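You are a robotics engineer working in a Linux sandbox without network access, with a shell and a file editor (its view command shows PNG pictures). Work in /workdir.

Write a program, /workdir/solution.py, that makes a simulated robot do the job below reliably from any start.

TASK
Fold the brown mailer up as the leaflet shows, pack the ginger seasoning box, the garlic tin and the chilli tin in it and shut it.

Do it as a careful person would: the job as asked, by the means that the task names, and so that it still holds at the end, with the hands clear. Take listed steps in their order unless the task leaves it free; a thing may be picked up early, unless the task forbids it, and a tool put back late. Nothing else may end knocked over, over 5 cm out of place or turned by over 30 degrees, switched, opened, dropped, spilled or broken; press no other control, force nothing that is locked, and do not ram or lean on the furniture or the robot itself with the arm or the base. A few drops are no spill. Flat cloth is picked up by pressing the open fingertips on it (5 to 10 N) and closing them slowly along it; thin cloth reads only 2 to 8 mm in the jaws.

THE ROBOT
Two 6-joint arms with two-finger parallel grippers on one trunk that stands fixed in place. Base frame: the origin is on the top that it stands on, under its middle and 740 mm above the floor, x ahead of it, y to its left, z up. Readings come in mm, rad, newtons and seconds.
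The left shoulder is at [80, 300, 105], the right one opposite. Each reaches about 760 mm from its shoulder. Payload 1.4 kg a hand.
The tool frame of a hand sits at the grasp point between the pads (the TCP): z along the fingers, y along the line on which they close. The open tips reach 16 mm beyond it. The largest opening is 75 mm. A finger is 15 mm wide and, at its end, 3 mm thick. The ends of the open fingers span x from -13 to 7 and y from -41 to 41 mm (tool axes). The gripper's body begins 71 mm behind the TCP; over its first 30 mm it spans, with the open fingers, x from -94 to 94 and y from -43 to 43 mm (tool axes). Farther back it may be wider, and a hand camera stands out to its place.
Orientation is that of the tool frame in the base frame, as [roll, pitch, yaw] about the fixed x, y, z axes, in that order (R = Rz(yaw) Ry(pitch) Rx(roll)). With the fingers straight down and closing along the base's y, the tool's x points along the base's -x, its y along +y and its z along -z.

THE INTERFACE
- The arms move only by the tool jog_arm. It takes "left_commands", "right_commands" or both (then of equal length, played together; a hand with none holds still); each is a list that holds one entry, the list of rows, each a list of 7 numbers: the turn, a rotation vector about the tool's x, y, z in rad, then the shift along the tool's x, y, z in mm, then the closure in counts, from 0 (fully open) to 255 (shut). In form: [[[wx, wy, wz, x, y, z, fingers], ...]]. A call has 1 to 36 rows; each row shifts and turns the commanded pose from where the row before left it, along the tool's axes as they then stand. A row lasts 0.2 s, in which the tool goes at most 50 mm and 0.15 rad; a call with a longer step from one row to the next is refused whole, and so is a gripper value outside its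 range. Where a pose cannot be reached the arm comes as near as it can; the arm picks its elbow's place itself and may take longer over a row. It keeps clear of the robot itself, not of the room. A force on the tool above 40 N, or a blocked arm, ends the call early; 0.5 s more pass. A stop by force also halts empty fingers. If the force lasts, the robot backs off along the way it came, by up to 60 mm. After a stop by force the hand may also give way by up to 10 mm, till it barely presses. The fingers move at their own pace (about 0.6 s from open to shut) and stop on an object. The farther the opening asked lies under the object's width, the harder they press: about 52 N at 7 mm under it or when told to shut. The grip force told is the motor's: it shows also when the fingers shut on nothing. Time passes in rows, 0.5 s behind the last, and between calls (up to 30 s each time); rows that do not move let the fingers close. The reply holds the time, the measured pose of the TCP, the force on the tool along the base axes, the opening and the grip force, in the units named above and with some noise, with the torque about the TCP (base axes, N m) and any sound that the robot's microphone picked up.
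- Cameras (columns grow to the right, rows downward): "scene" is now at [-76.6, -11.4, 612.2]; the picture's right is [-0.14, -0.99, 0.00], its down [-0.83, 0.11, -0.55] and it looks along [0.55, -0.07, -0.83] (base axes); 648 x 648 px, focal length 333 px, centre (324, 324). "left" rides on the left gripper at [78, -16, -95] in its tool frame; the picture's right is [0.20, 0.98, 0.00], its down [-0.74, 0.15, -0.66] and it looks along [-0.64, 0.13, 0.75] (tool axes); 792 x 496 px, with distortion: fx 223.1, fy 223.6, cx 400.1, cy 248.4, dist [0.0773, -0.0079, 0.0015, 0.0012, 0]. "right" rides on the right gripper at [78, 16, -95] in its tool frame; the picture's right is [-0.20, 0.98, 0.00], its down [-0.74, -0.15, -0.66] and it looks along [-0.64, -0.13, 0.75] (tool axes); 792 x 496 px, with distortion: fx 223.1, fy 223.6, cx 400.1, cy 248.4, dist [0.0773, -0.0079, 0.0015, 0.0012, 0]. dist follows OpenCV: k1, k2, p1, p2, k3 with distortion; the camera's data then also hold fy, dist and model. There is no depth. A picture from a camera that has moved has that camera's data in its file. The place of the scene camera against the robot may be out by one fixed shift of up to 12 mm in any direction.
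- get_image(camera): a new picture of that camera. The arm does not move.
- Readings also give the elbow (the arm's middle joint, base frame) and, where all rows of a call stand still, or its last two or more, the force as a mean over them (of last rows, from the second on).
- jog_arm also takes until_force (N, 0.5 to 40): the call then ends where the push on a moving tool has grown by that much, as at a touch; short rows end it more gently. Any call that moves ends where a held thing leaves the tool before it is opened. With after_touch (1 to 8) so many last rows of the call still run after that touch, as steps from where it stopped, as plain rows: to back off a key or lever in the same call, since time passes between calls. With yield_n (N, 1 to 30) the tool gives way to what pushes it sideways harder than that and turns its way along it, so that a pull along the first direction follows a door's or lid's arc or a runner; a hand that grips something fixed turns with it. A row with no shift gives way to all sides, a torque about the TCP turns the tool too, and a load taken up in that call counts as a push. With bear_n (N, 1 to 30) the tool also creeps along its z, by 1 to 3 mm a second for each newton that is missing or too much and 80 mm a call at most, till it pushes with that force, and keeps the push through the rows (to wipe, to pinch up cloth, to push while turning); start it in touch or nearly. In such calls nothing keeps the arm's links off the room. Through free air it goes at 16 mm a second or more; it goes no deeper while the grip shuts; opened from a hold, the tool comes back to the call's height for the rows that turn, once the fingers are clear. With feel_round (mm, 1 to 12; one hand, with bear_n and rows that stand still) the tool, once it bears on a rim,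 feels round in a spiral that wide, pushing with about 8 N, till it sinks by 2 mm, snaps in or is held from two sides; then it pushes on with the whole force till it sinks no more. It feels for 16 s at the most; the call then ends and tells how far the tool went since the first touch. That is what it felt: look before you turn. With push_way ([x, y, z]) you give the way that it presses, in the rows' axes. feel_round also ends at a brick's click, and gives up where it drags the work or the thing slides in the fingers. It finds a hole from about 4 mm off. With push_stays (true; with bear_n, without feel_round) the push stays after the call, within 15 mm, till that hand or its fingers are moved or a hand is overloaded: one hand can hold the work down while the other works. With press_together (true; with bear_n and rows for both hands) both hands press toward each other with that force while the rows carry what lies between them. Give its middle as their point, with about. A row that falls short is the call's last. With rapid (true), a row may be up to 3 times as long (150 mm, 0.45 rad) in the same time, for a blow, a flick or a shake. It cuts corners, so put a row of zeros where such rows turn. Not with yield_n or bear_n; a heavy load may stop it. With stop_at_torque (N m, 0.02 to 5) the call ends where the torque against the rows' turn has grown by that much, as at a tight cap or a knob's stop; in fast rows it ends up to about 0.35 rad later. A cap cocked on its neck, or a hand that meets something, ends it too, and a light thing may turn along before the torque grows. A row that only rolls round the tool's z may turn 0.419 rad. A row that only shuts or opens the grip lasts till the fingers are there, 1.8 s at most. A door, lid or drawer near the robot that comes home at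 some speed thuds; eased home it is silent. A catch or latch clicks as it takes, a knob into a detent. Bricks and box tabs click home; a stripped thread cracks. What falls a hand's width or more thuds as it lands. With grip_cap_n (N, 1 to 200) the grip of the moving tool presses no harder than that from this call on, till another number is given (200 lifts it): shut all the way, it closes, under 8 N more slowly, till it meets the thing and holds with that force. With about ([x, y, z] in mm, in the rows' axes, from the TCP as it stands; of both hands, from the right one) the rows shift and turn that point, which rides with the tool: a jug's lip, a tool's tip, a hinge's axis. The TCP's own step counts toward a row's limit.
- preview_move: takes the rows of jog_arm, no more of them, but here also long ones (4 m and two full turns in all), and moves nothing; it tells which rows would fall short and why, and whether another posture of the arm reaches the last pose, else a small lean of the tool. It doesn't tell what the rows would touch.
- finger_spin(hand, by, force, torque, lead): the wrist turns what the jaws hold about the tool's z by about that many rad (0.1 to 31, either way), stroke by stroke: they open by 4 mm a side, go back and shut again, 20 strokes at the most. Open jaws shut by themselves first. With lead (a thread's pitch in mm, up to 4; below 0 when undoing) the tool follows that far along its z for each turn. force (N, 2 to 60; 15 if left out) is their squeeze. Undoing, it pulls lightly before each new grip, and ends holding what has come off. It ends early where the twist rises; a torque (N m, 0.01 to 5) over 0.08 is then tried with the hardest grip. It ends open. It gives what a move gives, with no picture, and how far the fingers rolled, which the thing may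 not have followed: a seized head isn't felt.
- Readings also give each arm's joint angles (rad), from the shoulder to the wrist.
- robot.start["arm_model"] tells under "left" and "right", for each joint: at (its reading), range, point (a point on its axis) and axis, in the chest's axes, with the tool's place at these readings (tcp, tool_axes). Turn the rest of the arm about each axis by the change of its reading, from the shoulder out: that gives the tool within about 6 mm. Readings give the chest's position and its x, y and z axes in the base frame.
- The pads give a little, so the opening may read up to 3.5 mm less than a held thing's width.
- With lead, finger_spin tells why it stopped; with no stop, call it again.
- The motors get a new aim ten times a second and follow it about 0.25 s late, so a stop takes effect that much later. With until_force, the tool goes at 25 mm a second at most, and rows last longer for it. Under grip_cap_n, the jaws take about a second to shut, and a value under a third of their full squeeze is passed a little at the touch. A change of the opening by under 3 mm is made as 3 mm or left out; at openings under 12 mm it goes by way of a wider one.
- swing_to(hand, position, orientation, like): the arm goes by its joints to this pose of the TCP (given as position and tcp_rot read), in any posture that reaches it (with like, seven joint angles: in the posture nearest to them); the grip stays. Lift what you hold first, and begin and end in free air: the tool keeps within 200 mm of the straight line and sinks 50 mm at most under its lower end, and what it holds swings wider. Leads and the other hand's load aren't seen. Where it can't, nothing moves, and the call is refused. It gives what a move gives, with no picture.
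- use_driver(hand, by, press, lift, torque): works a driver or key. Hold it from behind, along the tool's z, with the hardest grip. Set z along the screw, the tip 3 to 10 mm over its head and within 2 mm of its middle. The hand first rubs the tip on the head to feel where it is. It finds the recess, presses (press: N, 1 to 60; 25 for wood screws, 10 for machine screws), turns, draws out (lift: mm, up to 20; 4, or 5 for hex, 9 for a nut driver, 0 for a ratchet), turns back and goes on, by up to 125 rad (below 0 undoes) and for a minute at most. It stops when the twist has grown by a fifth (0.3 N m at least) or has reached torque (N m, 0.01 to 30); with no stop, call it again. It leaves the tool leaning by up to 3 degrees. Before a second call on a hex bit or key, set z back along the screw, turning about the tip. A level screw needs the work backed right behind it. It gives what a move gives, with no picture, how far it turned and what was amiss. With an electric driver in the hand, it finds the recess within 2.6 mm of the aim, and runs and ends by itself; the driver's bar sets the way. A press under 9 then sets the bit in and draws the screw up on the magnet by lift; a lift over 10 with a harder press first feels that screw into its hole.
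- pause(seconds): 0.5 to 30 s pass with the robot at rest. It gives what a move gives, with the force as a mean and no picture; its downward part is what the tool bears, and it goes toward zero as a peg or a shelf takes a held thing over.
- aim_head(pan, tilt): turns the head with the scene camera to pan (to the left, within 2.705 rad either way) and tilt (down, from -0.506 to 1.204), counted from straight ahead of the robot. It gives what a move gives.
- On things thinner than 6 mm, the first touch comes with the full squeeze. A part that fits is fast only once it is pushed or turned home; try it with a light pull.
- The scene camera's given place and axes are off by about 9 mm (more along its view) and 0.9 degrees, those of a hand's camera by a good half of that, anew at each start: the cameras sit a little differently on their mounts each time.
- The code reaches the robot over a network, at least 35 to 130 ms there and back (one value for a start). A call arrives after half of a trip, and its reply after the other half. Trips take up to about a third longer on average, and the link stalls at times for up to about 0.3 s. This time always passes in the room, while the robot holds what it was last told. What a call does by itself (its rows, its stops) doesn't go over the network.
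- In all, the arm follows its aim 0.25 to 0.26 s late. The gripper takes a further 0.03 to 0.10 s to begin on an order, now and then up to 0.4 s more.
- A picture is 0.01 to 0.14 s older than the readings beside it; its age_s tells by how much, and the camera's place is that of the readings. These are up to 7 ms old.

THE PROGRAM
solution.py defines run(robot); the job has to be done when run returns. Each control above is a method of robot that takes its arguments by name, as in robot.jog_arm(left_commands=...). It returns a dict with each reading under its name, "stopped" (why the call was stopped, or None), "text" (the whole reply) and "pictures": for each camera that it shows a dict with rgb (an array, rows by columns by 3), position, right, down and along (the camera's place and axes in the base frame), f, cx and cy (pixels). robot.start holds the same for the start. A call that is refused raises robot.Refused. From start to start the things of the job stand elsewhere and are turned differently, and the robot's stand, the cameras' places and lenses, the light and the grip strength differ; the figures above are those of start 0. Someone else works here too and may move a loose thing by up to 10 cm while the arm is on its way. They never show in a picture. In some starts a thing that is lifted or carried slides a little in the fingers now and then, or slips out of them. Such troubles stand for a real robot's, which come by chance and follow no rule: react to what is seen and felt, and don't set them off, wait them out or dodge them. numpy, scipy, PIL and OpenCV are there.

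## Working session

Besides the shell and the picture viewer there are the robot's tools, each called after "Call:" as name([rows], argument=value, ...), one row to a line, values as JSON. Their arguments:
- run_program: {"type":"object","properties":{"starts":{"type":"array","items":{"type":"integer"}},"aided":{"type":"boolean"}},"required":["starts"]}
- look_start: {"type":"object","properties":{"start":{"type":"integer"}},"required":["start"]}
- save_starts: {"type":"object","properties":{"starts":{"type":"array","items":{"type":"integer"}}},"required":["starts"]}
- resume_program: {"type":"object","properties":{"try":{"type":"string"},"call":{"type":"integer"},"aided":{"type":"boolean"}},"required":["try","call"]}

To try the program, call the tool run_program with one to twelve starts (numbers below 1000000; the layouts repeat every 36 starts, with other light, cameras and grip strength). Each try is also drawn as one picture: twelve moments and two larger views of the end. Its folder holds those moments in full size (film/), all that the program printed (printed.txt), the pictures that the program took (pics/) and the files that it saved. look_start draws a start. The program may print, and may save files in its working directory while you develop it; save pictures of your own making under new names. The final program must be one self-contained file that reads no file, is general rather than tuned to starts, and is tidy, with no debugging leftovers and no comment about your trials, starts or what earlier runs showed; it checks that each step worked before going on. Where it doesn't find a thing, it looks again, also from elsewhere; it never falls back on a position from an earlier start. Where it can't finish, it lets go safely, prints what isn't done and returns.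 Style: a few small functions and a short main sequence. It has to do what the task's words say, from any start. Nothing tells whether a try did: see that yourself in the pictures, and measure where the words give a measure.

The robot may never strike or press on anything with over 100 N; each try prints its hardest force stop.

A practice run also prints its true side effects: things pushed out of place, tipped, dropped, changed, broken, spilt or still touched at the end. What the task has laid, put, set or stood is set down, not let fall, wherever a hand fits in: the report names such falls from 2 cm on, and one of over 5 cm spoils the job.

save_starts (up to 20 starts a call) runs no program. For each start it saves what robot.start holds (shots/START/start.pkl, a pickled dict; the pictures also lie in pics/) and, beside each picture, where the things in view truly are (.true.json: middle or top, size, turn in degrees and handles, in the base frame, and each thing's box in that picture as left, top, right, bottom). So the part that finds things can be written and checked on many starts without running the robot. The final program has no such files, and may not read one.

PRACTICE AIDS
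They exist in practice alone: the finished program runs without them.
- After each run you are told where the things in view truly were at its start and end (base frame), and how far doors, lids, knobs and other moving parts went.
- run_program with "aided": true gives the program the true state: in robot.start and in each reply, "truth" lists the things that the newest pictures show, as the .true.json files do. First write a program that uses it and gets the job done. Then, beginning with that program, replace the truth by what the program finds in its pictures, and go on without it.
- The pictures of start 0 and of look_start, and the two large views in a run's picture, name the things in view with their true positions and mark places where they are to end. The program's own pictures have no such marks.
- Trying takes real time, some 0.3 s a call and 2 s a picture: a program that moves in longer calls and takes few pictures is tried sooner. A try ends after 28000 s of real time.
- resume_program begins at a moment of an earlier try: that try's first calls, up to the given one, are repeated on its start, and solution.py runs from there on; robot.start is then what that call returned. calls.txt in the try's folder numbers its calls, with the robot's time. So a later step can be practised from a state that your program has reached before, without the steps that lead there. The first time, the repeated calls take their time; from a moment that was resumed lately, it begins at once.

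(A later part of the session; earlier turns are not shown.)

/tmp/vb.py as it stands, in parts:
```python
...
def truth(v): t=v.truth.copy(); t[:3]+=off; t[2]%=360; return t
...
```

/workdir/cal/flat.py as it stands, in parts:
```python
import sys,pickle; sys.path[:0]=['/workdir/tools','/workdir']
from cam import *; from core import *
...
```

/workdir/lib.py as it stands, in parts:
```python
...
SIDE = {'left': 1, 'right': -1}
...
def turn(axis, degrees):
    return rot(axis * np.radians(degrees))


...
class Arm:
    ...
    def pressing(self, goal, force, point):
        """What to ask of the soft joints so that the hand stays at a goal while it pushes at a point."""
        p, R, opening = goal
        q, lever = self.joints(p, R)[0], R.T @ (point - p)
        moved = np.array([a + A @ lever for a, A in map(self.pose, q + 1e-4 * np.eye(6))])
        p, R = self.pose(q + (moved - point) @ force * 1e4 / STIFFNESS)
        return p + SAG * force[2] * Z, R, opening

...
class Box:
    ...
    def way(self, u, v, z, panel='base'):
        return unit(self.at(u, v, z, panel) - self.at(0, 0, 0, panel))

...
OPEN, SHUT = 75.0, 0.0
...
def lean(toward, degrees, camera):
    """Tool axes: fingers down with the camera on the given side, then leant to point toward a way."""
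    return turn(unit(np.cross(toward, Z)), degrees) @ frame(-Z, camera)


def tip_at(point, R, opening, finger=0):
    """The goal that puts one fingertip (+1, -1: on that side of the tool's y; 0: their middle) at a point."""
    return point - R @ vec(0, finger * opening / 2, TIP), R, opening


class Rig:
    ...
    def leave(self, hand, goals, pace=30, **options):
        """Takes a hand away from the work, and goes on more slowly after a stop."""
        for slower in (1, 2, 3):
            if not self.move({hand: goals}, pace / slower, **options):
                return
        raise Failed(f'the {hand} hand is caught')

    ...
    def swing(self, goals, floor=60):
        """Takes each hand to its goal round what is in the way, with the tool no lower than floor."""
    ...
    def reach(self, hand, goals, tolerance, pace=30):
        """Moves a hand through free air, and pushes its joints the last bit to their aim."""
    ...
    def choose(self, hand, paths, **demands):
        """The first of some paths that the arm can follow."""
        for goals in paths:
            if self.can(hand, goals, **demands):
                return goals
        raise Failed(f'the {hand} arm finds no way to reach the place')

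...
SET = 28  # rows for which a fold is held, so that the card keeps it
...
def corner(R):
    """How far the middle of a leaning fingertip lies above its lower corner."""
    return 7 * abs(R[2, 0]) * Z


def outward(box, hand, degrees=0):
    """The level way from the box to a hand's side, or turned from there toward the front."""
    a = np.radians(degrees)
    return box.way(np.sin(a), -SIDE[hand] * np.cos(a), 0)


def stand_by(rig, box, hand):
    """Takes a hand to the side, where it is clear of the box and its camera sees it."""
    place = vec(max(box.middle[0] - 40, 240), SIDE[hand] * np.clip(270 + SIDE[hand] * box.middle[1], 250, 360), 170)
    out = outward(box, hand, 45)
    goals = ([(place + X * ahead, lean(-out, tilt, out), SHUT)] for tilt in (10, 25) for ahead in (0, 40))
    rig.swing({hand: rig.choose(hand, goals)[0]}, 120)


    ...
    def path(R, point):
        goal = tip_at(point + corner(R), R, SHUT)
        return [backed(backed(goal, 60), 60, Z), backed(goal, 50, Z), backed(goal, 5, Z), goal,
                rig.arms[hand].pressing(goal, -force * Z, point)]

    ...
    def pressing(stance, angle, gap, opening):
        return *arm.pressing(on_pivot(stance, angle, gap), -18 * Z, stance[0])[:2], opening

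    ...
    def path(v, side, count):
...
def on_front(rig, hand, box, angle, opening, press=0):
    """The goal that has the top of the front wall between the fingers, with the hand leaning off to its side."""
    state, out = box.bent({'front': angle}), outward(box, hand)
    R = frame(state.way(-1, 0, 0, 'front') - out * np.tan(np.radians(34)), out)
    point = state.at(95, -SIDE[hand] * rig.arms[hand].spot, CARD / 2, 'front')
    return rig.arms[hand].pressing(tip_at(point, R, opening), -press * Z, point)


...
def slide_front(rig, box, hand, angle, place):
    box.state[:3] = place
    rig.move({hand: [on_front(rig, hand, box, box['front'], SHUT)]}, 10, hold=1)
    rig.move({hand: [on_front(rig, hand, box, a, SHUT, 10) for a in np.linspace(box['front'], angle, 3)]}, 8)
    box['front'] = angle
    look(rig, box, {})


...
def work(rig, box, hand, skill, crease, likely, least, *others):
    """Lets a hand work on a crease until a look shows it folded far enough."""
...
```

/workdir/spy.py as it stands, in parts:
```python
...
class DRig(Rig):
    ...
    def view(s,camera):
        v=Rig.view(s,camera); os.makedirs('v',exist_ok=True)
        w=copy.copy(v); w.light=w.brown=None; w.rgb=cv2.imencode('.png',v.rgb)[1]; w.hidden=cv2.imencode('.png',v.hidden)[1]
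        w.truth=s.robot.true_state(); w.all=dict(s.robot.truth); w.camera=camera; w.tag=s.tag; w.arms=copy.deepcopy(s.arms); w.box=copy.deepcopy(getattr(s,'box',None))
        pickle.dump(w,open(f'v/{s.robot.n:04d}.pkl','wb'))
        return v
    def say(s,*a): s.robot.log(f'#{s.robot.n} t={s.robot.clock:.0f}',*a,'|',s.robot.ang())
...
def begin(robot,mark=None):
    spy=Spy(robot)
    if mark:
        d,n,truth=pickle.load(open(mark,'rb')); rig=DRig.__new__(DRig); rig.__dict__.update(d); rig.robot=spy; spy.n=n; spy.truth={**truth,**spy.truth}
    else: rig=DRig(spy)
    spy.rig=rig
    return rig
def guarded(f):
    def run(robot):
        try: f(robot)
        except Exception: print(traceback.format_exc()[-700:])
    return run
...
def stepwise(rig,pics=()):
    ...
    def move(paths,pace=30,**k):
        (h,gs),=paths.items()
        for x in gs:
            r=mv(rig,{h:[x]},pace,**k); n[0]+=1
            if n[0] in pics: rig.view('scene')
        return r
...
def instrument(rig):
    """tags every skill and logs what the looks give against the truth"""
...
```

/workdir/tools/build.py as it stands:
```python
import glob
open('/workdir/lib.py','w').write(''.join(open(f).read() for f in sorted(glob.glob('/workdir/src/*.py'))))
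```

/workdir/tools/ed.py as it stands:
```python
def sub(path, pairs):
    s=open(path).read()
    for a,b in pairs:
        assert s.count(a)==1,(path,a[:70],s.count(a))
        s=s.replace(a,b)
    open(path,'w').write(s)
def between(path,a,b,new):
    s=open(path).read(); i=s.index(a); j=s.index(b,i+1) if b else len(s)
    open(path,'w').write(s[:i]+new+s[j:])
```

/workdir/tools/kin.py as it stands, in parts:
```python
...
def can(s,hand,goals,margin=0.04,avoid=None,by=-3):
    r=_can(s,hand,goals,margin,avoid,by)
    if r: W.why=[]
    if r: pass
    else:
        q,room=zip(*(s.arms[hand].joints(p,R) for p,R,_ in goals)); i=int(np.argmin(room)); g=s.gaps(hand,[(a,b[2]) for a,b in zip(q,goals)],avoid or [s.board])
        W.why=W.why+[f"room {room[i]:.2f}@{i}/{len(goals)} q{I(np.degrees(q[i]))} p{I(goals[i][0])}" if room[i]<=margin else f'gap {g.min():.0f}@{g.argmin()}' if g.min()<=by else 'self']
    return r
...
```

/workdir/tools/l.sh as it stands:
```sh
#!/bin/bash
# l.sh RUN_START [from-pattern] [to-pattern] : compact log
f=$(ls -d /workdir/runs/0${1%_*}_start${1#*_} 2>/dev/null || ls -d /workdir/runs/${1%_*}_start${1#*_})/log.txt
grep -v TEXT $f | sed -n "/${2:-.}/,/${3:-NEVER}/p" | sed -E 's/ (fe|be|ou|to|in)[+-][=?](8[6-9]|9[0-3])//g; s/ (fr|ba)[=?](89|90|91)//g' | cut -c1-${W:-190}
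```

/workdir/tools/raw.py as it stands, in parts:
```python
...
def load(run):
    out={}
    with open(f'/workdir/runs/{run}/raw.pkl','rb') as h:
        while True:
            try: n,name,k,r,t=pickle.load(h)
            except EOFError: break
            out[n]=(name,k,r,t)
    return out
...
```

```bash
cd /workdir; cat solution.py
python3 - <<'E'
import sys; sys.path.insert(0,'/workdir/tools')
from ed import *
sub('/workdir/spy.py',[("""        for x in gs:
            r=mv(rig,{h:[x]},pace,**k); n[0]+=1""","""        for x in gs:
            r=mv(rig,{h:[x]},pace,**(k if x is gs[-1] else {a:b for a,b in k.items() if a!='hold'})); n[0]+=1""")])
E
cat > /workdir/dev.py <<'E'
from spy import *
def roll(rig, box, hand, raising, astrides):
    s, arm = -SIDE[hand], rig.arms[hand]
    out, back = outward(box, hand), box.way(-1, 0, 0)
    def at(v, h, tilt, opening=SHUT, push=(0, 0)):
        R = turn(np.cross(-out, Z), tilt) @ lean(back, np.interp(v, (80, 135, 195), (20, 16, 0)), -back)
        point = box.at(4, s * v, h)
        goal = tip_at(point + corner(R), R, opening, -np.sign(R[:, 1] @ out))
        return arm.pressing(goal, -push[0] * out - push[1] * Z, point)
    def astride(angle, radius, outer_v, outer_h, push):
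        v, h = 98 - radius * np.sin(np.radians(angle)), 65 + radius * np.cos(np.radians(angle))
        return at(v, h, np.degrees(np.arctan2(h - outer_h, outer_v - v)), np.hypot(outer_v - v, h - outer_h), push)
    def jaws(u, h, slant, opening, v=95, press=0):
        R = lean(back, slant, -back)
        return arm.pressing(tip_at(box.at(u, s * v, h) + corner(R), R, opening), -press * Z, box.at(20, s * 95, 66))
    def polar(a,r,tilt=50,opening=SHUT): return at(98 + r * np.cos(np.radians(a)), r * np.sin(np.radians(a)), tilt, opening, (min(a / 50,1), 0))
    def steps(gs,pace,hold=0):
        for g in gs: rig.move({hand:[g]},pace,hold=hold*(g is gs[-1])); rig.view('scene'); rig.say('   ',)
    wedge = rig.choose(hand, ([at(239, 70, tilt), at(239, 7, tilt), at(212, 7, tilt)] for tilt in (55, 50, 45)))
    rig.swing({hand: wedge[0]})
    rig.reach(hand, wedge[1:2], 2)
    rig.loud=False
    steps(wedge[2:],12)
    steps([polar(*p) for p in raising],15)
    steps([astride(*p) for p in astrides],8,SET)
    rig.loud=True
    heard = rig.clicks
    rig.move({hand: [jaws(4, 28, 20, 42, 83), jaws(4, 20, 20, 30, 89), jaws(4, 20, 20, 13)]}, 5, hold=2)
    rig.move({hand: [jaws(4, 22, 20, 22), jaws(-20, 22, 35, 22), jaws(-43, 24, 48, 22)]}, 8)
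    rig.move({hand: [jaws(-43, 22, 48, SHUT)]}, hold=3)
    rig.move({hand: [jaws(-43, 22, 48, SHUT)]}, hold=2, grip_cap_n=9)
    for press in (12,14,16):
        rig.move({hand: [jaws(-43, 14, 48, SHUT), jaws(-43, 13, 48, SHUT, press=press)]}, 4, hold=3)
        rig.move({hand: [jaws(-43, 13, 48, 16, press=press)]}, hold=2, grip_cap_n=200)
        if rig.clicks > heard: break
        rig.move({hand: [jaws(-43, 13, 48, SHUT, press=press)]}, hold=5, grip_cap_n=15)
        rig.say('clicks',rig.clicks-heard)
    rig.leave(hand, [jaws(-43, 24, 48, 16),jaws(-43, 24, 48, 30), jaws(-20, 100, 40, 30)], 15, grip_cap_n=200)
    rig.say('clicks',rig.clicks-heard)
OLD=[(12, 100), (25, 98), (38, 97), (50, 96),(67,95.5,50,44),(89,94,50,50)], [(25, 29, 112, 56, (2, 0)),(50, 30, 107, 52, (3, 2)),(75, 32, 105, 50, (2, 3)),(100, 34, 104, 48, (1, 4)),(125, 36, 104, 42, (0, 4)),(140, 40, 104, 36, (0, 3))]
NEW=[(10, 115, 55), (22, 115,58), (34, 112,60), (42, 96,58),(50,78,55),(66,79,50,36),(84,82,50,40)], [(25, 22, 112, 56, (3, 0)),(50, 25, 107, 52, (3, 2)),(75, 28, 105, 50, (2, 3)),(100, 32, 104, 48, (1, 4)),(125, 36, 104, 42, (0, 4)),(140, 40, 104, 36, (0, 3))]
def test(robot,variant,mark='/workdir/runs/050_start95/mark_roll_sides.pkl'):
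    rig=begin(robot,mark); instrument(rig); box,site=rig.box,rig.site
    slide_front(rig, box, 'right', 89, site.at(np.clip(rig.board.right_end - 320, -130, site.y)))
    lib.work(rig, box, 'left', raise_back, 'back', 91, 84)
    roll(rig,box,'left',*variant); stand_by(rig,box,'left'); rig.view('scene'); rig.say('END')
E
cat > solution.py <<'E'
import sys; sys.path.insert(0,'/workdir')
import dev, spy
run=spy.guarded(lambda robot: dev.test(robot,dev.OLD))
E
python3 tools/build.py; sed -n 296,300p runs/050_start95/calls.txt | cut -c1-150; cat tools/kin.py | head -60
```

```text
import sys; sys.path.insert(0,'/workdir')
from spy import *
def run(robot):
    job(robot)
296 493.2 s jog_arm
297 493.3 s get_image
298 493.5 s get_image
299 497.1 s jog_arm
300 500.5 s jog_arm
"""whole job on an ideal robot with ideal vision: kin.py layouts...  (records the swept poses)"""
import sys,os,pickle,time,traceback
sys.path.insert(0,'/workdir'); sys.path.insert(0,'/workdir/sim')
import lib
from lib import *
import selfcol
np.set_printoptions(precision=1,suppress=True,linewidth=200)
L=pickle.load(open('/workdir/sim/layouts.pkl','rb'))
from types import SimpleNamespace
W=SimpleNamespace()
ENDS={23:-416,7:-416,3:-452,33:-464,20:-564,21:-664}
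class Fake:
    class Refused(Exception): pass
    def __init__(s,S):
        s.start=pickle.load(open(f'/workdir/shots/{S}/start.pkl','rb')); s.t=0; s.n=0
        s.P={h:[np.array(s.start[h+'_position']),Rotation.from_euler('xyz',s.start[h+'_tcp_rot']).as_matrix(),75] for h in HANDS}
    def out(s,text=''):
        r=dict(text=text,stopped=None,clock=s.t); s.n+=1
        for h,(p,R,g) in s.P.items():
            r[h+'_position']=list(p); r[h+'_tcp_rot']=list(Rotation.from_matrix(R).as_euler('xyz')); r[h+'_wrist_force']=[0,0,0]; r[h+'_joint angles']=[0]*7
            r[h+'_finger_gap']=max(g,49 if h=='left' and W.tag[-1] in('pick','put') else 58 if W.tag[-1]=='lever' else 0)
        return r
    def jog_arm(s,**k):
        s.t+=0.7; R={h:k.get(h+'_commands',[[]])[0] for h in HANDS}
        for i in range(max(map(len,R.values()))):
            s.t+=.2
            for h in HANDS:
                if not R[h]: continue
                row=R[h][i]; assert np.linalg.norm(row[:3])<0.15 and np.linalg.norm(row[3:6])<50,('long row',row)
                p,A,g=s.P[h]; p=p+A@row[3:6]; A=A@rot(row[:3]); g=75*(1-row[6]/255); s.P[h]=[p,A,g]
                W.poses.append((W.tag[1:],h,p,A,g,W.rig.box.state.copy() if W.rig.box else None))
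                if i%2==0:
                    b=selfcol.body_gap(h,p,A)
                    if b<W.worst.get((W.tag[-1],h),8): W.worst[W.tag[-1],h]=b
            if i%2==0:
                b=selfcol.hand_gap(s.P['left'][:2],s.P['right'][:2])
                if b<W.worst.get((W.tag[-1],'both'),8): W.worst[W.tag[-1],'both']=b; W.at=I(s.P['left'][0])+I(s.P['right'][0])
        return s.out('click' if W.tag[-1]=='roll_side' else '')
    def preview_move(s,**k): s.n+=1; return selfcol.preview(s.P,k)
    def __getattr__(s,n): return lambda **k:s.out()
def tagged(name):
    f=getattr(lib,name)
    def g(*a,**k):
        W.tag=W.tag+(name,); old=W.tag[:-1]
        if name=='drag_board': W.shift=W.shift+a[1]-W.rig.board.middle
        r=f(*a,**k); W.tag=old
        if name=='drag_board': pass
        return r
    setattr(lib,name,g)
for n in 'get_ready make_room lay_out raise_walls roll_sides pack fold_flaps shut tidy calibrate lever carry fold_back grip_front slide_front release_front fold_front_ear fold_back_ear raise_back roll_side fold_tuck fold_wing crease_inner hold_rim tuck_in press_lid pick put drag_board push_right hold let_go look_down stand_by'.split():
    if hasattr(lib,n): tagged(n)
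def thing(n): return [x for k,x in W.T.items() if n in k][0]
def view(s,c): W.rig=s; s.robot.n+=1; W.pics+=1; return SimpleNamespace(camera=c,place=np.zeros(3),axes=np.eye(3))
Rig.view=view
_init=Rig.__init__
def init(s,r): _init(s,r); W.rig=s
Rig.__init__=init
lib.fit=lambda views,state,*a:(state.copy(),1,300)
def adjust(rig,box):
    for a,e in zip(rig.arms.values(),W.err): a.set_error(e)
```

```bash
cd /workdir; sed -i 's/dev.OLD/dev.NEW/' solution.py
```

```text
(no output)
```

Call:
resume_program(try="050_start95", call=298, aided=true)

```text
start 95: the program ran to its end; ended at 591 s after 63 calls; force stops 1, the hardest at 40 N; side effects: kit box front is still touched; picture: runs/051_start95/film.png
truly, at the start (base frame, mm): brown mailer middle [229.0, 201.0, 2.0], turned 77.0 degrees; ginger seasoning box middle [222.0, 558.0, 17.0], turned 84.0 degrees; brown mailer inside top [225.0, 202.0, 3.0], turned 77.0 degrees; garlic tin middle [133.0, 567.0, 17.0], turned 84.0 degrees; chilli tin middle [43.0, 577.0, 17.0], turned 84.0 degrees; brown mailer right front ear middle [340.0, 298.0, 2.0], turned to -0.0 degrees (shut 90.0, open 0.0); brown mailer front wall middle [314.0, 181.0, 2.0], turned to -0.0 degrees (shut 90.0, open 0.0); brown mailer right outer wall middle [258.0, 327.0, 2.0], turned to -0.0 degrees (shut 90.0, open 0.0); brown mailer right wall top middle [266.0, 361.0, 2.0], turned to 0.0 degrees (shut 90.0, open 0.0); brown mailer right inner wall middle [273.0, 395.0, 2.0], turned to 0.0 degrees (shut 90.0, open 0.0); brown mailer right back ear middle [171.0, 337.0, 2.0], turned to 0.0 degrees (shut 90.0, open 0.0); brown mailer left front ear middle [286.0, 64.0, 2.0], turned to -0.0 degrees (shut 90.0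, open 0.0); brown mailer back wall middle [143.0, 220.0, 2.0], turned to -0.0 degrees (shut 90.0, open 0.0); brown mailer left outer wall middle [200.0, 74.0, 2.0], turned to -0.0 degrees (shut 90.0, open 0.0); brown mailer right lid wing middle [83.0, 347.0, 2.0], turned to 0.0 degrees (shut 90.0, open 0.0); brown mailer left wall top middle [192.0, 40.0, 2.0], turned to 0.0 degrees (shut 90.0, open 0.0)
truly, at the end (base frame, mm): brown mailer middle [267.0, 8.0, 2.0], turned -89.0 degrees; ginger seasoning box middle [222.0, 558.0, 17.0], turned 84.0 degrees; brown mailer inside top [271.0, 8.0, 3.0], turned -89.0 degrees; garlic tin middle [133.0, 567.0, 17.0], turned 84.0 degrees; chilli tin middle [43.0, 577.0, 17.0], turned 84.0 degrees; brown mailer front wall middle [210.0, 7.0, 33.0], turned to 88.6 degrees (shut 90.0, open 0.0); brown mailer right front ear middle [237.0, -86.0, 32.0], turned to 92.9 degrees (shut 90.0, open 0.0); brown mailer right back ear middle [306.0, -88.0, 35.0], turned to 85.0 degrees (shut 90.0, open 0.0); brown mailer right outer wall middle [270.0, -122.0, 2.0], turned to 0.3 degrees (shut 90.0, open 0.0); brown mailer back wall middle [328.0, 9.0, 33.0], turned to 81.0 degrees (shut 90.0, open 0.0); brown mailer left front ear middle [233.0, 104.0, 32.0], turned to 85.1 degrees (shut 90.0, open 0.0); brown mailer right wall top middle [271.0, -157.0, 2.0], turned to -0.1 degrees (shut 90.0, open 0.0); brown mailer lid middle [345.0, 10.0, 118.0], turned to -3.2 degrees (shut 90.0, open 0.0); brown mailer left inner wall middle [263.0, 188.0, 36.0], turned to 60.7 degrees (shut 90.0, open 0.0); brown mailer left back ear middle [301.0, 106.0, 35.0], turned to 83.8 degrees (shut 90.0, open 0.0); brown mailer right lid wing middle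 [348.0, -101.0, 118.0], turned to -0.9 degrees (shut 90.0, open 0.0)
truly, parts that move: brown mailer right front ear turns from 90 (shut) to 0 (open) degrees: -0 at the start, -0 to 159.3 on the way, 92.9 at the end; brown mailer front wall turns from 90 (shut) to 0 (open) degrees: -0 at the start, -0 to 118 on the way, 88.6 at the end; brown mailer right outer wall turns from 90 (shut) to 0 (open) degrees: -0 at the start, -0.2 to 0.5 on the way, 0.3 at the end; brown mailer right wall top turns from 90 (shut) to 0 (open) degrees: 0 at the start, -0.9 to 0.6 on the way, -0.1 at the end; brown mailer right inner wall turns from 90 (shut) to 0 (open) degrees: 0 at the start, -0.1 to 49 on the way, 24.4 at the end; brown mailer right back ear turns from 90 (shut) to 0 (open) degrees: 0 at the start, -15.9 to 145.6 on the way, 85 at the end; brown mailer left front ear turns from 90 (shut) to 0 (open) degrees: -0 at the start, -0 to 146.2 on the way, 85.1 at the end; brown mailer back wall turns from 90 (shut) to 0 (open) degrees: -0 at the start, -0.2 to 149.7 on the way, 81 at the end
```

```bash
cd /workdir; W=170 tools/l.sh 51_95 | sed -E 's/ (fe|be|wi|li)[+-]?[=?]-?[0-9]+//g; s/ in\+.24//' | tail -42
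```

```text
#300 roll_sides R(210,-19,35) e(5,14,8) F(-2,-4,12) g2  | T(268,6,2)180 fr=88 ba=74 in-=25
#301 t=499 LOOK s25 0.94 d(1,-3,1)  | T(268,6,2)180 fr=88 ba=74 in-=25
#304 roll_sides L(385,203,112) e(1,2,-1) F(-3,-1,0) g0  | T(268,6,2)180 fr=88 ba=74 in-=25
#305 roll_sides L(325,100,105) e(6,-2,0) F(3,1,0) g0  | T(268,6,2)180 t1 ba=92 in-?25
#306 roll_sides L(382,186,92) e(2,1,1) F(-3,0,0) g0  | T(268,6,2)180 fr=88 in-=25
#311 t=512 LOOK s25 0.83 d(1,-2,0) ba:89/89 | T(268,6,2)180 fr=88 in-=25
#314 roll_sides L(264,243,70) e(1,1,0) F(1,-1,1) g0  | T(268,6,2)180 fr=88 in-=25
#315 roll_sides L(264,243,8) e(1,0,1) F(2,0,2) g0  | T(268,6,2)180 fr=88 in-=25
#317 t=520     | T(268,6,2)180 fr=88 in-=25
#319 t=522     | T(268,6,2)180 fr=88 ou-=3 to-=2 in-=28
#321 t=523     | T(268,6,2)180 fr=88 ou-=9 to-=4 in-=32
#323 t=524     | T(268,6,2)180 fr=88 ou-=16 to-=8 in-=39
#325 t=526     | T(268,6,2)180 fr=88 ou-=22 to-=12 in-=53
#327 t=527     | T(268,6,2)180 fr=88 ou-=22 to-=14
#329 t=528     | T(268,6,2)180 fr=88 ou-=22 to-=12 in-=97
#331 t=530     | T(268,6,2)180 fr=88 ou-=16 to-=9 in-=119
#333 t=531     | T(268,6,2)180 fr=88 ou-=7 in-=62
#335 t=533     | T(268,6,2)180 fr=88 ou-=7 in-=62
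#337 t=536     | T(268,6,2)180 fr=88 ou-=7 in-=62
#339 t=540     | T(268,6,2)180 fr=88 ou-=7 in-=62
#341 t=542     | T(268,6,2)180 fr=88 ou-=7 in-=62
#343 t=550     | T(268,6,2)180 fr=88 ba=88 ou-=7 in-=62
#344 roll_sides L(265,99,23) e(1,0,1) F(0,-1,-1) g13  | T(268,6,2)180 fr=88 ba=88 ou-=7 in-=62
#345 roll_sides L(312,100,29) e(1,1,0) F(1,-1,0) g22  | T(268,6,2)180 fr=88 ba=88 ou-=7 in-=62
#346 roll_sides L(314,100,29) e(2,1,2) F(-3,1,6) g2  | T(268,6,2)180 fr=88 ba=88 ou-=7 in-=62
#347 roll_sides L(314,100,29) e(3,1,1) F(-4,1,7) g3  | T(268,6,2)180 fr=88 ba=88 ou-=7 in-=62
#348 roll_sides L(319,101,20) e(20,-7,16) F(-1,1,12) g3  | T(269,6,2)180 fr=88 ba=83 ou-=7 in-=62
#349 roll_sides L(307,105,8) e(8,-4,5) F(1,-1,6) g16  | T(268,6,2)180 fr=88 ba=83 ou-=3 in-=61
#350 roll_sides L(308,101,8) e(9,-7,5) F(1,-2,4) g3  | T(268,6,2)180 fr=88 ba=83 ou-=5 in-=61
#350 t=568 clicks 0 | T(268,6,2)180 fr=88 ba=83 ou-=5 in-=61
#351 roll_sides L(305,103,8) e(9,-7,7) F(-3,0,9) g3  | T(267,7,2)181 ba=82 ou-=5 in-=61
#352 roll_sides L(306,104,8) e(9,-6,7) F(-1,-1,7) g16  | T(267,7,2)181 ba=82 ou-=3 in-=61
#353 roll_sides L(306,102,8) e(9,-7,7) F(0,-1,8) g3  | T(267,7,2)181 fr=88 ba=82 ou-=4 in-=61
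#353 t=576 clicks 0 | T(267,7,2)181 fr=88 ba=82 ou-=4 in-=61
#354 roll_sides L(306,104,8) e(11,-8,9) F(-4,1,10) g3  | T(267,8,2)181 ba=82 ou-=5 in-=61
#355 roll_sides L(307,104,7) e(12,-7,9) F(0,0,8) g16  | T(267,8,2)181 ba=82 ou-=3 in-=61
#356 roll_sides L(307,103,7) e(12,-8,9) F(0,-1,6) g3  | T(267,8,2)181 ba=81 ou-=4 in-=61
#356 t=585 clicks 0 | T(267,8,2)181 ba=81 ou-=4 in-=61
#357 roll_sides L(293,96,108) e(4,-3,3) F(0,1,-2) g30  | T(267,8,2)181 ba=81 ou-=5 in-=61
#357 t=587 clicks 0 | T(267,8,2)181 ba=81 ou-=5 in-=61
#360 roll_sides L(244,273,156) e(2,1,1) F(0,0,-1) g0  | T(267,8,2)181 ba=81 ou-=5 in-=61
#361 t=590 END | T(267,8,2)181 ba=81 ou-=5 in-=61
```

```bash
cd /workdir; cat > /tmp/tab.py <<'E'
import re,glob
for d in sorted(glob.glob('/workdir/runs/04[58]_*')+glob.glob('/workdir/runs/050_*')):
    try: L=[l for l in open(d+'/log.txt') if 'TEXT' not in l]
    except: continue
    for i,l in enumerate(L):
        m=re.match(r'#\d+ roll_side ([LR])\S+ e\S+ F\S+ g5[012] ',l)
        if m:
            sg='-' if m[1]=='L' else '+'
            def val(l,k):
                x=re.search(re.escape(k)+r'[=?](-?\d+)',l.split('|')[1]); return int(x[1]) if x else 0
            p=L[i-1]; n=L[i+1]
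            T=lambda l:re.search(r'T\((-?\d+),(-?\d+)',l).groups()
            print(d[-11:],m[1],'fr',val(p,'fr'),'ba',val(p,'ba'),'fe',val(p,'fe'+sg),'be',val(p,'be'+sg),'set',val(p,'in'+sg),'->',val(l,'ou'+sg),val(l,'to'+sg),val(l,'in'+sg),'dy',int(T(l)[1])-int(T(p)[1]),'->',val(n,'to'+sg),val(n,'in'+sg))
E
python3 /tmp/tab.py; grep -h "fold_front_ear" runs/050_*/log.txt | grep -oE 'fe[+-]=1[2-6][0-9]' | tr '\n' ' '
```

```text
048_start39 L fr 89 ba 92 fe 91 be 84 set 7 -> 57 13 52 dy -6 -> 10 134
048_start42 L fr 89 ba 92 fe 90 be 87 set 8 -> 74 8 22 dy -7 -> 98 53
048_start42 R fr 89 ba 90 fe 95 be 84 set 24 -> 81 6 31 dy 2 -> 73 66
048_start53 L fr 88 ba 92 fe 93 be 81 set 6 -> 75 7 22 dy -9 -> 98 48
048_start53 R fr 89 ba 88 fe 92 be 83 set 24 -> 75 9 39 dy 0 -> 91 58
048_start56 L fr 88 ba 92 fe 90 be 85 set 21 -> 80 6 24 dy -3 -> 98 45
048_start56 R fr 88 ba 91 fe 90 be 83 set 19 -> 80 6 23 dy 1 -> 98 47
048_start57 L fr 88 ba 92 fe 94 be 87 set 20 -> 78 7 28 dy -4 -> 98 51
048_start57 R fr 90 ba 90 fe 89 be 81 set 24 -> 74 9 36 dy 0 -> 90 54
048_start63 L fr 88 ba 92 fe 93 be 84 set 6 -> 76 7 21 dy -8 -> 98 46
048_start69 L fr 88 ba 92 fe 92 be 86 set 10 -> 78 7 23 dy -8 -> 98 48
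048_start69 R fr 89 ba 89 fe 90 be 80 set 11 -> 76 7 24 dy 4 -> 98 46
50_start102 L fr 89 ba 92 fe 89 be 83 set 24 -> 74 9 43 dy 0 -> 10 136
050_start75 L fr 89 ba 92 fe 89 be 88 set 25 -> 75 9 43 dy 0 -> 9 138
050_start79 L fr 89 ba 92 fe 85 be 82 set 25 -> 73 9 41 dy -2 -> 10 134
050_start83 L fr 89 ba 92 fe 86 be 83 set 24 -> 71 10 46 dy -2 -> 9 135
050_start88 L fr 88 ba 92 fe 90 be 84 set 21 -> 80 7 29 dy 0 -> 98 45
050_start89 R fr 89 ba 88 fe 90 be 88 set 23 -> 75 10 44 dy 2 -> 9 139
050_start93 L fr 88 ba 92 fe 90 be 84 set 24 -> 72 10 46 dy -3 -> 9 137
050_start95 L fr 88 ba 89 fe 85 be 85 set 25 -> 79 7 39 dy 0 -> 11 136
050_start96 L fr 89 ba 92 fe 90 be 81 set 24 -> 71 10 46 dy -1 -> 10 136
050_start98 L fr 89 ba 92 fe 91 be 87 set 24 -> 77 8 41 dy 0 -> 11 136
fe+=168 fe-=153 fe+=153 fe+=151 fe-=152 fe+=160 fe-=145 fe+=155 fe+=160 fe-=147 fe+=154 fe-=154 fe+=155 fe-=153 fe+=151 fe-=153 fe+=159 fe-=146 fe+=152 fe-=153 fe+=155 fe-=155 
```

```bash
cd /workdir; cat >> dev.py <<'E'
def tilted(rig,box,holder,deg):
    out=outward(box,OTHER[holder]); p,R,o=on_front(rig,holder,box,89,SHUT); pivot=box.middle-98*out; A=turn(np.cross(out,Z),deg)
    return pivot+A@(p-pivot),A@R,o
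def test2(robot,variant,mark='/workdir/runs/050_start95/mark_roll_sides.pkl'):
    rig=begin(robot,mark); instrument(rig); box,site=rig.box,rig.site
    slide_front(rig, box, 'right', 89, site.at(np.clip(rig.board.right_end - 320, -130, site.y)))
    lib.work(rig, box, 'left', raise_back, 'back', 91, 84)
    for deg in(0,7):
        rig.move({'right':[tilted(rig,box,'right',deg)]},8,hold=1); rig.view('scene')
        rig.say('TILT',deg,{k:v['centre'] for k,v in rig.robot.truth.items() if 'inner' in k or 'outer' in k})
    rig.move({'right':[tilted(rig,box,'right',0),on_front(rig,'right',box,89,SHUT,10)]},8,hold=1); rig.view('scene'); rig.say('LEVEL')
    roll(rig,box,'left',*variant); stand_by(rig,box,'left'); rig.view('scene'); rig.say('END')
E
cat > solution.py <<'E'
import sys; sys.path.insert(0,'/workdir')
import dev, spy
run=spy.guarded(lambda robot: dev.test2(robot,dev.OLD))
E
```

```text
(no output)
```

Call:
resume_program(try="050_start95", call=298, aided=true)

```text
start 95: the program ran to its end; ended at 586 s after 63 calls; force stops 0; side effects: kit box front is still touched; picture: runs/052_start95/film.png
truly, at the start (base frame, mm): brown mailer middle [229.0, 201.0, 2.0], turned 77.0 degrees; ginger seasoning box middle [222.0, 558.0, 17.0], turned 84.0 degrees; brown mailer inside top [225.0, 202.0, 3.0], turned 77.0 degrees; garlic tin middle [133.0, 567.0, 17.0], turned 84.0 degrees; chilli tin middle [43.0, 577.0, 17.0], turned 84.0 degrees; brown mailer right front ear middle [340.0, 298.0, 2.0], turned to -0.0 degrees (shut 90.0, open 0.0); brown mailer front wall middle [314.0, 181.0, 2.0], turned to -0.0 degrees (shut 90.0, open 0.0); brown mailer right outer wall middle [258.0, 327.0, 2.0], turned to -0.0 degrees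 (shut 90.0, open 0.0); brown mailer right wall top middle [266.0, 361.0, 2.0], turned to 0.0 degrees (shut 90.0, open 0.0); brown mailer right inner wall middle [273.0, 395.0, 2.0], turned to 0.0 degrees (shut 90.0, open 0.0); brown mailer right back ear middle [171.0, 337.0, 2.0], turned to 0.0 degrees (shut 90.0, open 0.0); brown mailer left front ear middle [286.0, 64.0, 2.0], turned to -0.0 degrees (shut 90.0, open 0.0); brown mailer back wall middle [143.0, 220.0, 2.0], turned to -0.0 degrees (shut 90.0, open 0.0); brown mailer left outer wall middle [200.0, 74.0, 2.0], turned to -0.0 degrees (shut 90.0, open 0.0); brown mailer right lid wing middle [83.0, 347.0, 2.0], turned to 0.0 degrees (shut 90.0, open 0.0); brown mailer left wall top middle [192.0, 40.0, 2.0], turned to 0.0 degrees (shut 90.0, open 0.0)
truly, at the end (base frame, mm): brown mailer middle [272.0, 5.0, 2.0], turned -90.0 degrees; ginger seasoning box middle [222.0, 558.0, 17.0], turned 84.0 degrees; brown mailer inside top [276.0, 5.0, 3.0], turned -90.0 degrees; garlic tin middle [133.0, 567.0, 17.0], turned 84.0 degrees; chilli tin middle [43.0, 577.0, 17.0], turned 84.0 degrees; brown mailer front wall middle [214.0, 5.0, 33.0], turned to 88.1 degrees (shut 90.0, open 0.0); brown mailer right front ear middle [239.0, -88.0, 32.0], turned to 92.9 degrees (shut 90.0, open 0.0); brown mailer right back ear middle [304.0, -92.0, 33.0], turned to 85.0 degrees (shut 90.0, open 0.0); brown mailer back wall middle [330.0, 5.0, 33.0], turned to 87.8 degrees (shut 90.0, open 0.0); brown mailer right outer wall middle [272.0, -125.0, 2.0], turned to 0.7 degrees (shut 90.0, open 0.0); brown mailer left front ear middle [240.0, 100.0, 32.0], turned to 89.5 degrees (shut 90.0, open 0.0); brown mailer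 left inner wall middle [272.0, 96.0, 35.0], turned to 100.1 degrees (shut 90.0, open 0.0); brown mailer left wall top middle [272.0, 100.0, 65.0], turned to 79.1 degrees (shut 90.0, open 0.0); brown mailer lid middle [336.0, 5.0, 119.0], turned to -2.9 degrees (shut 90.0, open 0.0); brown mailer left outer wall middle [272.0, 104.0, 33.0], turned to 89.6 degrees (shut 90.0, open 0.0); brown mailer right wall top middle [272.0, -160.0, 2.0], turned to -0.1 degrees (shut 90.0, open 0.0)
truly, parts that move: brown mailer right front ear turns from 90 (shut) to 0 (open) degrees: -0 at the start, -0 to 93 on the way, 92.9 at the end; brown mailer front wall turns from 90 (shut) to 0 (open) degrees: -0 at the start, -0 to 89.2 on the way, 88.1 at the end; brown mailer right outer wall turns from 90 (shut) to 0 (open) degrees: -0 at the start, -0 to 6.6 on the way, 0.7 at the end; brown mailer right wall top turns from 90 (shut) to 0 (open) degrees: 0 at the start, -0.1 to 0 on the way, -0.1 at the end; brown mailer right inner wall turns from 90 (shut) to 0 (open) degrees: 0 at the start, 0 to 24.4 on the way, 24.4 at the end; brown mailer right back ear turns from 90 (shut) to 0 (open) degrees: 0 at the start, 0 to 85.1 on the way, 85 at the end; brown mailer left front ear turns from 90 (shut) to 0 (open) degrees: -0 at the start, -0 to 90.1 on the way, 89.5 at the end; brown mailer back wall turns from 90 (shut) to 0 (open) degrees: -0 at the start, -0 to 92.4 on the way, 87.8 at the end
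```

```bash
cd /workdir; W=330 tools/l.sh 52_95 'LOOK s25 0.8' | sed -E 's/ (fe|be|wi|li)[+-]?[=?]-?[0-9]+//g; s/ in\+.24//' | tail -42
```

```text
#311 t=512 LOOK s25 0.83 d(1,-3,0) ba:89/89 | T(268,6,2)180 fr=88 in-=25
#312 roll_sides R(214,-18,39) e(2,-1,0) F(-1,1,-1) g2  | T(270,6,3)181 t1 fr=87 ba=88 in-=25
#313 t=516 TILT 0 {'right outer wall': [271.0, -124.0, 2.0], 'right inner wall': [269.0, -191.0, 15.0], 'left outer wall': [267.0, 136.0, 3.0], 'left inner wall': [269.0, 202.0, 17.0]} | T(270,6,3)181 t1 fr=87 ba=88 in-=25
#314 roll_sides R(214,-24,48) e(1,-1,-1) F(1,1,0) g2  | T(270,5,14)181 t7 fr=87 ba=88 ou+=7 in-=25
#315 t=518 TILT 7 {'right outer wall': [272.0, -125.0, 3.0], 'right inner wall': [269.0, -191.0, 15.0], 'left outer wall': [267.0, 136.0, 3.0], 'left inner wall': [267.0, 198.0, 51.0]} | T(270,5,14)181 t7 fr=87 ba=88 ou+=7 in-=25
#316 roll_sides R(212,-20,35) e(6,13,8) F(-2,-5,13) g2  | T(271,4,2)180 fr=88 ba=86 in-=25
#317 t=521 LEVEL | T(271,4,2)180 fr=88 ba=86 in-=25
#320 roll_sides L(265,244,71) e(1,2,1) F(0,0,1) g0  | T(271,4,2)180 fr=88 ba=86 in-=25
#321 roll_sides L(264,242,8) e(1,-1,1) F(0,0,1) g0  | T(271,4,2)180 fr=88 ba=86 in-=25
#323 t=528     | T(271,4,2)180 fr=88 ba=86 in-=25
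#325 t=529     | T(271,4,2)180 fr=88 ba=86 ou-=5 to-=5 in-=35
#327 t=530     | T(271,4,2)180 fr=88 ba=86 ou-=13 to-=6 in-=36
#329 t=531     | T(271,4,2)180 fr=88 ba=86 ou-=26 to-=7 in-=38
#331 t=533     | T(271,4,2)180 fr=88 ba=86 ou-=38 to-=7 in-=38
#333 t=534     | T(271,4,2)180 fr=88 ba=86 ou-=54 to-=9 in-=44
#335 t=536     | T(271,4,2)180 fr=88 ba=86 ou-=76 to-=8 in-=41
#337 t=538     | T(271,4,2)180 fr=88 ba=86 to-=7 in-=38
#339 t=540     | T(271,4,2)180 fr=88 ba=86 to-=12 in-=47
#341 t=543     | T(271,4,2)180 fr=88 ba=86 to-=15 in-=75
#343 t=546     | T(271,4,2)180 fr=88 ba=86 to-=13 in-=100
#345 t=549     | T(271,4,2)180 fr=88 ba=86 to-=8 in-=125
#347 t=556     | T(271,4,2)180 fr=88 ba=86 to-=9 in-=136
#348 roll_sides L(267,96,24) e(3,-2,2) F(1,0,4) g13  | T(271,4,2)180 fr=88 ba=86 to-=47 in-=126
#349 roll_sides L(311,93,31) e(0,-5,2) F(0,-2,0) g22  | T(271,5,2)180 fr=88 ba=86 to-=32 in-=130
#350 roll_sides L(312,98,29) e(1,-1,2) F(-4,-2,4) g8  | T(271,5,2)180 fr=88 ba=86 to-=56 in-=123
#351 roll_sides L(313,98,29) e(1,0,2) F(-4,-1,7) g9  | T(271,5,2)180 fr=88 ba=86 to-=59 in-=120
#352 roll_sides L(316,99,20) e(16,-9,16) F(-2,2,18) g9  | T(272,4,2)180 fr=88 ba=86 to-=61 in-=118
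#353 roll_sides L(316,96,20) e(16,-12,17) F(0,0,16) g16  | T(272,4,2)180 fr=88 ba=86 to-=69 in-=103
#354 roll_sides L(315,98,20) e(15,-10,16) F(-1,0,17) g9  | T(272,4,2)180 fr=88 ba=86 to-=73 in-=107
#354 t=574 clicks 0 | T(272,4,2)180 fr=88 ba=86 to-=73 in-=107
#355 roll_sides L(315,100,18) e(17,-9,17) F(-4,0,18) g9  | T(272,5,2)180 fr=88 ba=86 to-=72 in-=108
#356 roll_sides L(315,98,18) e(17,-12,17) F(-2,-1,18) g16  | T(272,5,2)180 fr=88 ba=86 to-=80 in-=99
#357 roll_sides L(292,98,106) e(3,0,1) F(0,0,-1) g30  | T(272,5,2)180 fr=88 ba=88 to-=79 in-=100
#357 t=583 clicks 2 | T(272,5,2)180 fr=88 ba=88 to-=79 in-=100
#360 roll_sides L(243,272,154) e(1,1,0) F(-1,1,-1) g0  | T(272,5,2)180 fr=88 ba=88 to-=79 in-=100
#361 t=586 END | T(272,5,2)180 fr=88 ba=88 to-=79 in-=100
```

```bash
cd /workdir
cat > /tmp/jump.py <<'E'
import re,glob,pickle,numpy as np
for d in sorted(glob.glob('/workdir/runs/04[5-8]_*')+glob.glob('/workdir/runs/050_*')):
    f=open(d+'/raw.pkl','rb'); last={}; out=[]; pn=None
    tags={}
    for l in open(d+'/log.txt'):
        m=re.match(r'#(\d+) ([a-z_]+) [LR]\(',l)
        if m: tags[int(m[1])]=m[2]
    while 1:
        try: n,name,k,r,_=pickle.load(f)
        except Exception: break
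        for t in r.get('truth') or []:
            nm=t['name']
            if nm=='brown mailer' or 'mailer' not in nm:
                c=np.array(t['centre'][:2])
                if nm in last and np.linalg.norm(c-last[nm])>18:
                    tag=tags.get(n,name)
                    if not(nm=='brown mailer' and tag in('carry','slide_front','grip_front')) and tag not in('drag_board','put','pick'): out.append(f'#{n} {tag} {nm[:6]} {np.round(c-last[nm])}')
                last[nm]=c
    print(d[-11:],out[:7])
E
python3 /tmp/jump.py | cut -c1-260
```

```text
045_start20 ['#264 grip brown  [-20.  -3.]', '#366 grip garlic [-18. -12.]', '#393 grip brown  [-3. 24.]', '#393 grip ginger [-4. 23.]', '#393 grip garlic [-2. 23.]', '#393 grip chilli [-5. 24.]', '#410 jog_arm brown  [-84. -18.]']
046_start36 []
046_start39 ['#87 jog_arm brown  [  35. -191.]']
046_start42 []
046_start43 ['#89 jog_arm brown  [  95. -251.]']
046_start50 []
046_start52 []
046_start56 ['#94 jog_arm brown  [  42. -132.]']
046_start57 []
046_start59 ['#97 jog_arm brown  [  18. -217.]']
046_start60 []
046_start68 ['#137 jog_arm brown  [ 78. 138.]']
046_start69 ['#85 lever brown  [-28.  16.]', '#111 lever brown  [-27.   9.]']
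047_start20 []
048_start36 ['#112 lever brown  [-35.  -1.]', '#146 jog_arm brown  [ 60. 188.]']
048_start39 ['#108 jog_arm brown  [  49. -190.]', '#222 fold_back brown  [30. -8.]']
048_start42 ['#18 jog_arm garlic [31. 23.]', '#136 jog_arm brown  [ 79. 190.]', '#259 fold_back brown  [30. -7.]', '#345 roll_side brown  [24.  2.]']
048_start43 ['#108 jog_arm brown  [  85. -259.]', '#147 jog_arm brown  [23. 18.]', '#177 lever brown  [-22.   9.]', '#210 lever brown  [ -6. -21.]']
048_start52 []
048_start53 ['#151 jog_arm brown  [ 53. 175.]', '#251 fold_back ginger [163. -75.]', '#251 fold_back garlic [287. -43.]', '#251 fold_back chilli [1059.  318.]', '#252 fold_back chilli [146.  51.]', '#267 fold_back brown  [25. -4.]', '#430 jog_arm brown  [-130.
048_start56 ['#89 jog_arm brown  [  47. -133.]', '#204 fold_back brown  [29. -8.]', '#459 grip_front ginger [-6. 20.]', '#459 grip_front garlic [-4. 20.]', '#459 grip_front chilli [-8. 21.]']
048_start57 ['#204 fold_back brown  [33. -8.]', '#324 roll_side brown  [23.  1.]', '#466 grip_front ginger [ 1. 18.]', '#466 grip_front garlic [ 3. 19.]', '#466 grip_front chilli [-1. 19.]']
048_start59 ['#94 jog_arm brown  [  18. -218.]', '#201 fold_back brown  [-137.  -42.]']
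048_start60 []
048_start63 ['#147 jog_arm brown  [ 74. 213.]', '#267 fold_back brown  [29. -4.]', '#356 roll_side brown  [26.  2.]', '#388 roll_side brown  [22. -1.]']
048_start69 ['#97 jog_arm brown  [  55. -183.]', '#215 fold_back brown  [27. -8.]', '#339 roll_side brown  [22.  0.]', '#471 grip_front ginger [-6. 20.]', '#471 grip_front garlic [-4. 20.]', '#471 grip_front chilli [-8. 20.]']
50_start102 ['#132 jog_arm brown  [64. 75.]', '#247 fold_back brown  [25. -5.]']
050_start72 ['#136 jog_arm brown  [ 21. 186.]', '#266 fold_back brown  [25. -3.]', '#320 jog_arm brown  [ 11. -45.]', '#333 jog_arm brown  [-52. -36.]', '#346 jog_arm brown  [-31. -46.]']
050_start75 ['#100 jog_arm brown  [  38. -187.]', '#223 fold_back brown  [32. -9.]']
050_start79 ['#106 jog_arm brown  [  87. -225.]', '#233 fold_back brown  [30. -4.]']
050_start80 ['#146 jog_arm brown  [13. 13.]', '#278 fold_back brown  [19. -4.]', '#331 jog_arm brown  [  8. -66.]', '#344 jog_arm brown  [-19. -50.]', '#357 jog_arm brown  [ -7. -30.]']
050_start83 ['#91 jog_arm brown  [  75. -184.]', '#218 fold_back brown  [30. -3.]']
050_start88 ['#145 jog_arm brown  [ 31. 133.]']
050_start89 ['#136 jog_arm brown  [ 47. 166.]', '#242 fold_back brown  [-36. -12.]', '#247 fold_back brown  [-18.   1.]', '#251 fold_back brown  [ 55. -14.]', '#295 fold_back brown  [30.  3.]']
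050_start93 ['#226 fold_back brown  [26. -8.]']
050_start95 ['#101 jog_arm brown  [   9. -201.]', '#225 fold_back brown  [19. -1.]']
050_start96 ['#450 fold_back brown  [28. -7.]']
050_start98 ['#104 jog_arm brown  [  54. -159.]', '#226 fold_back brown  [32. -9.]']
```

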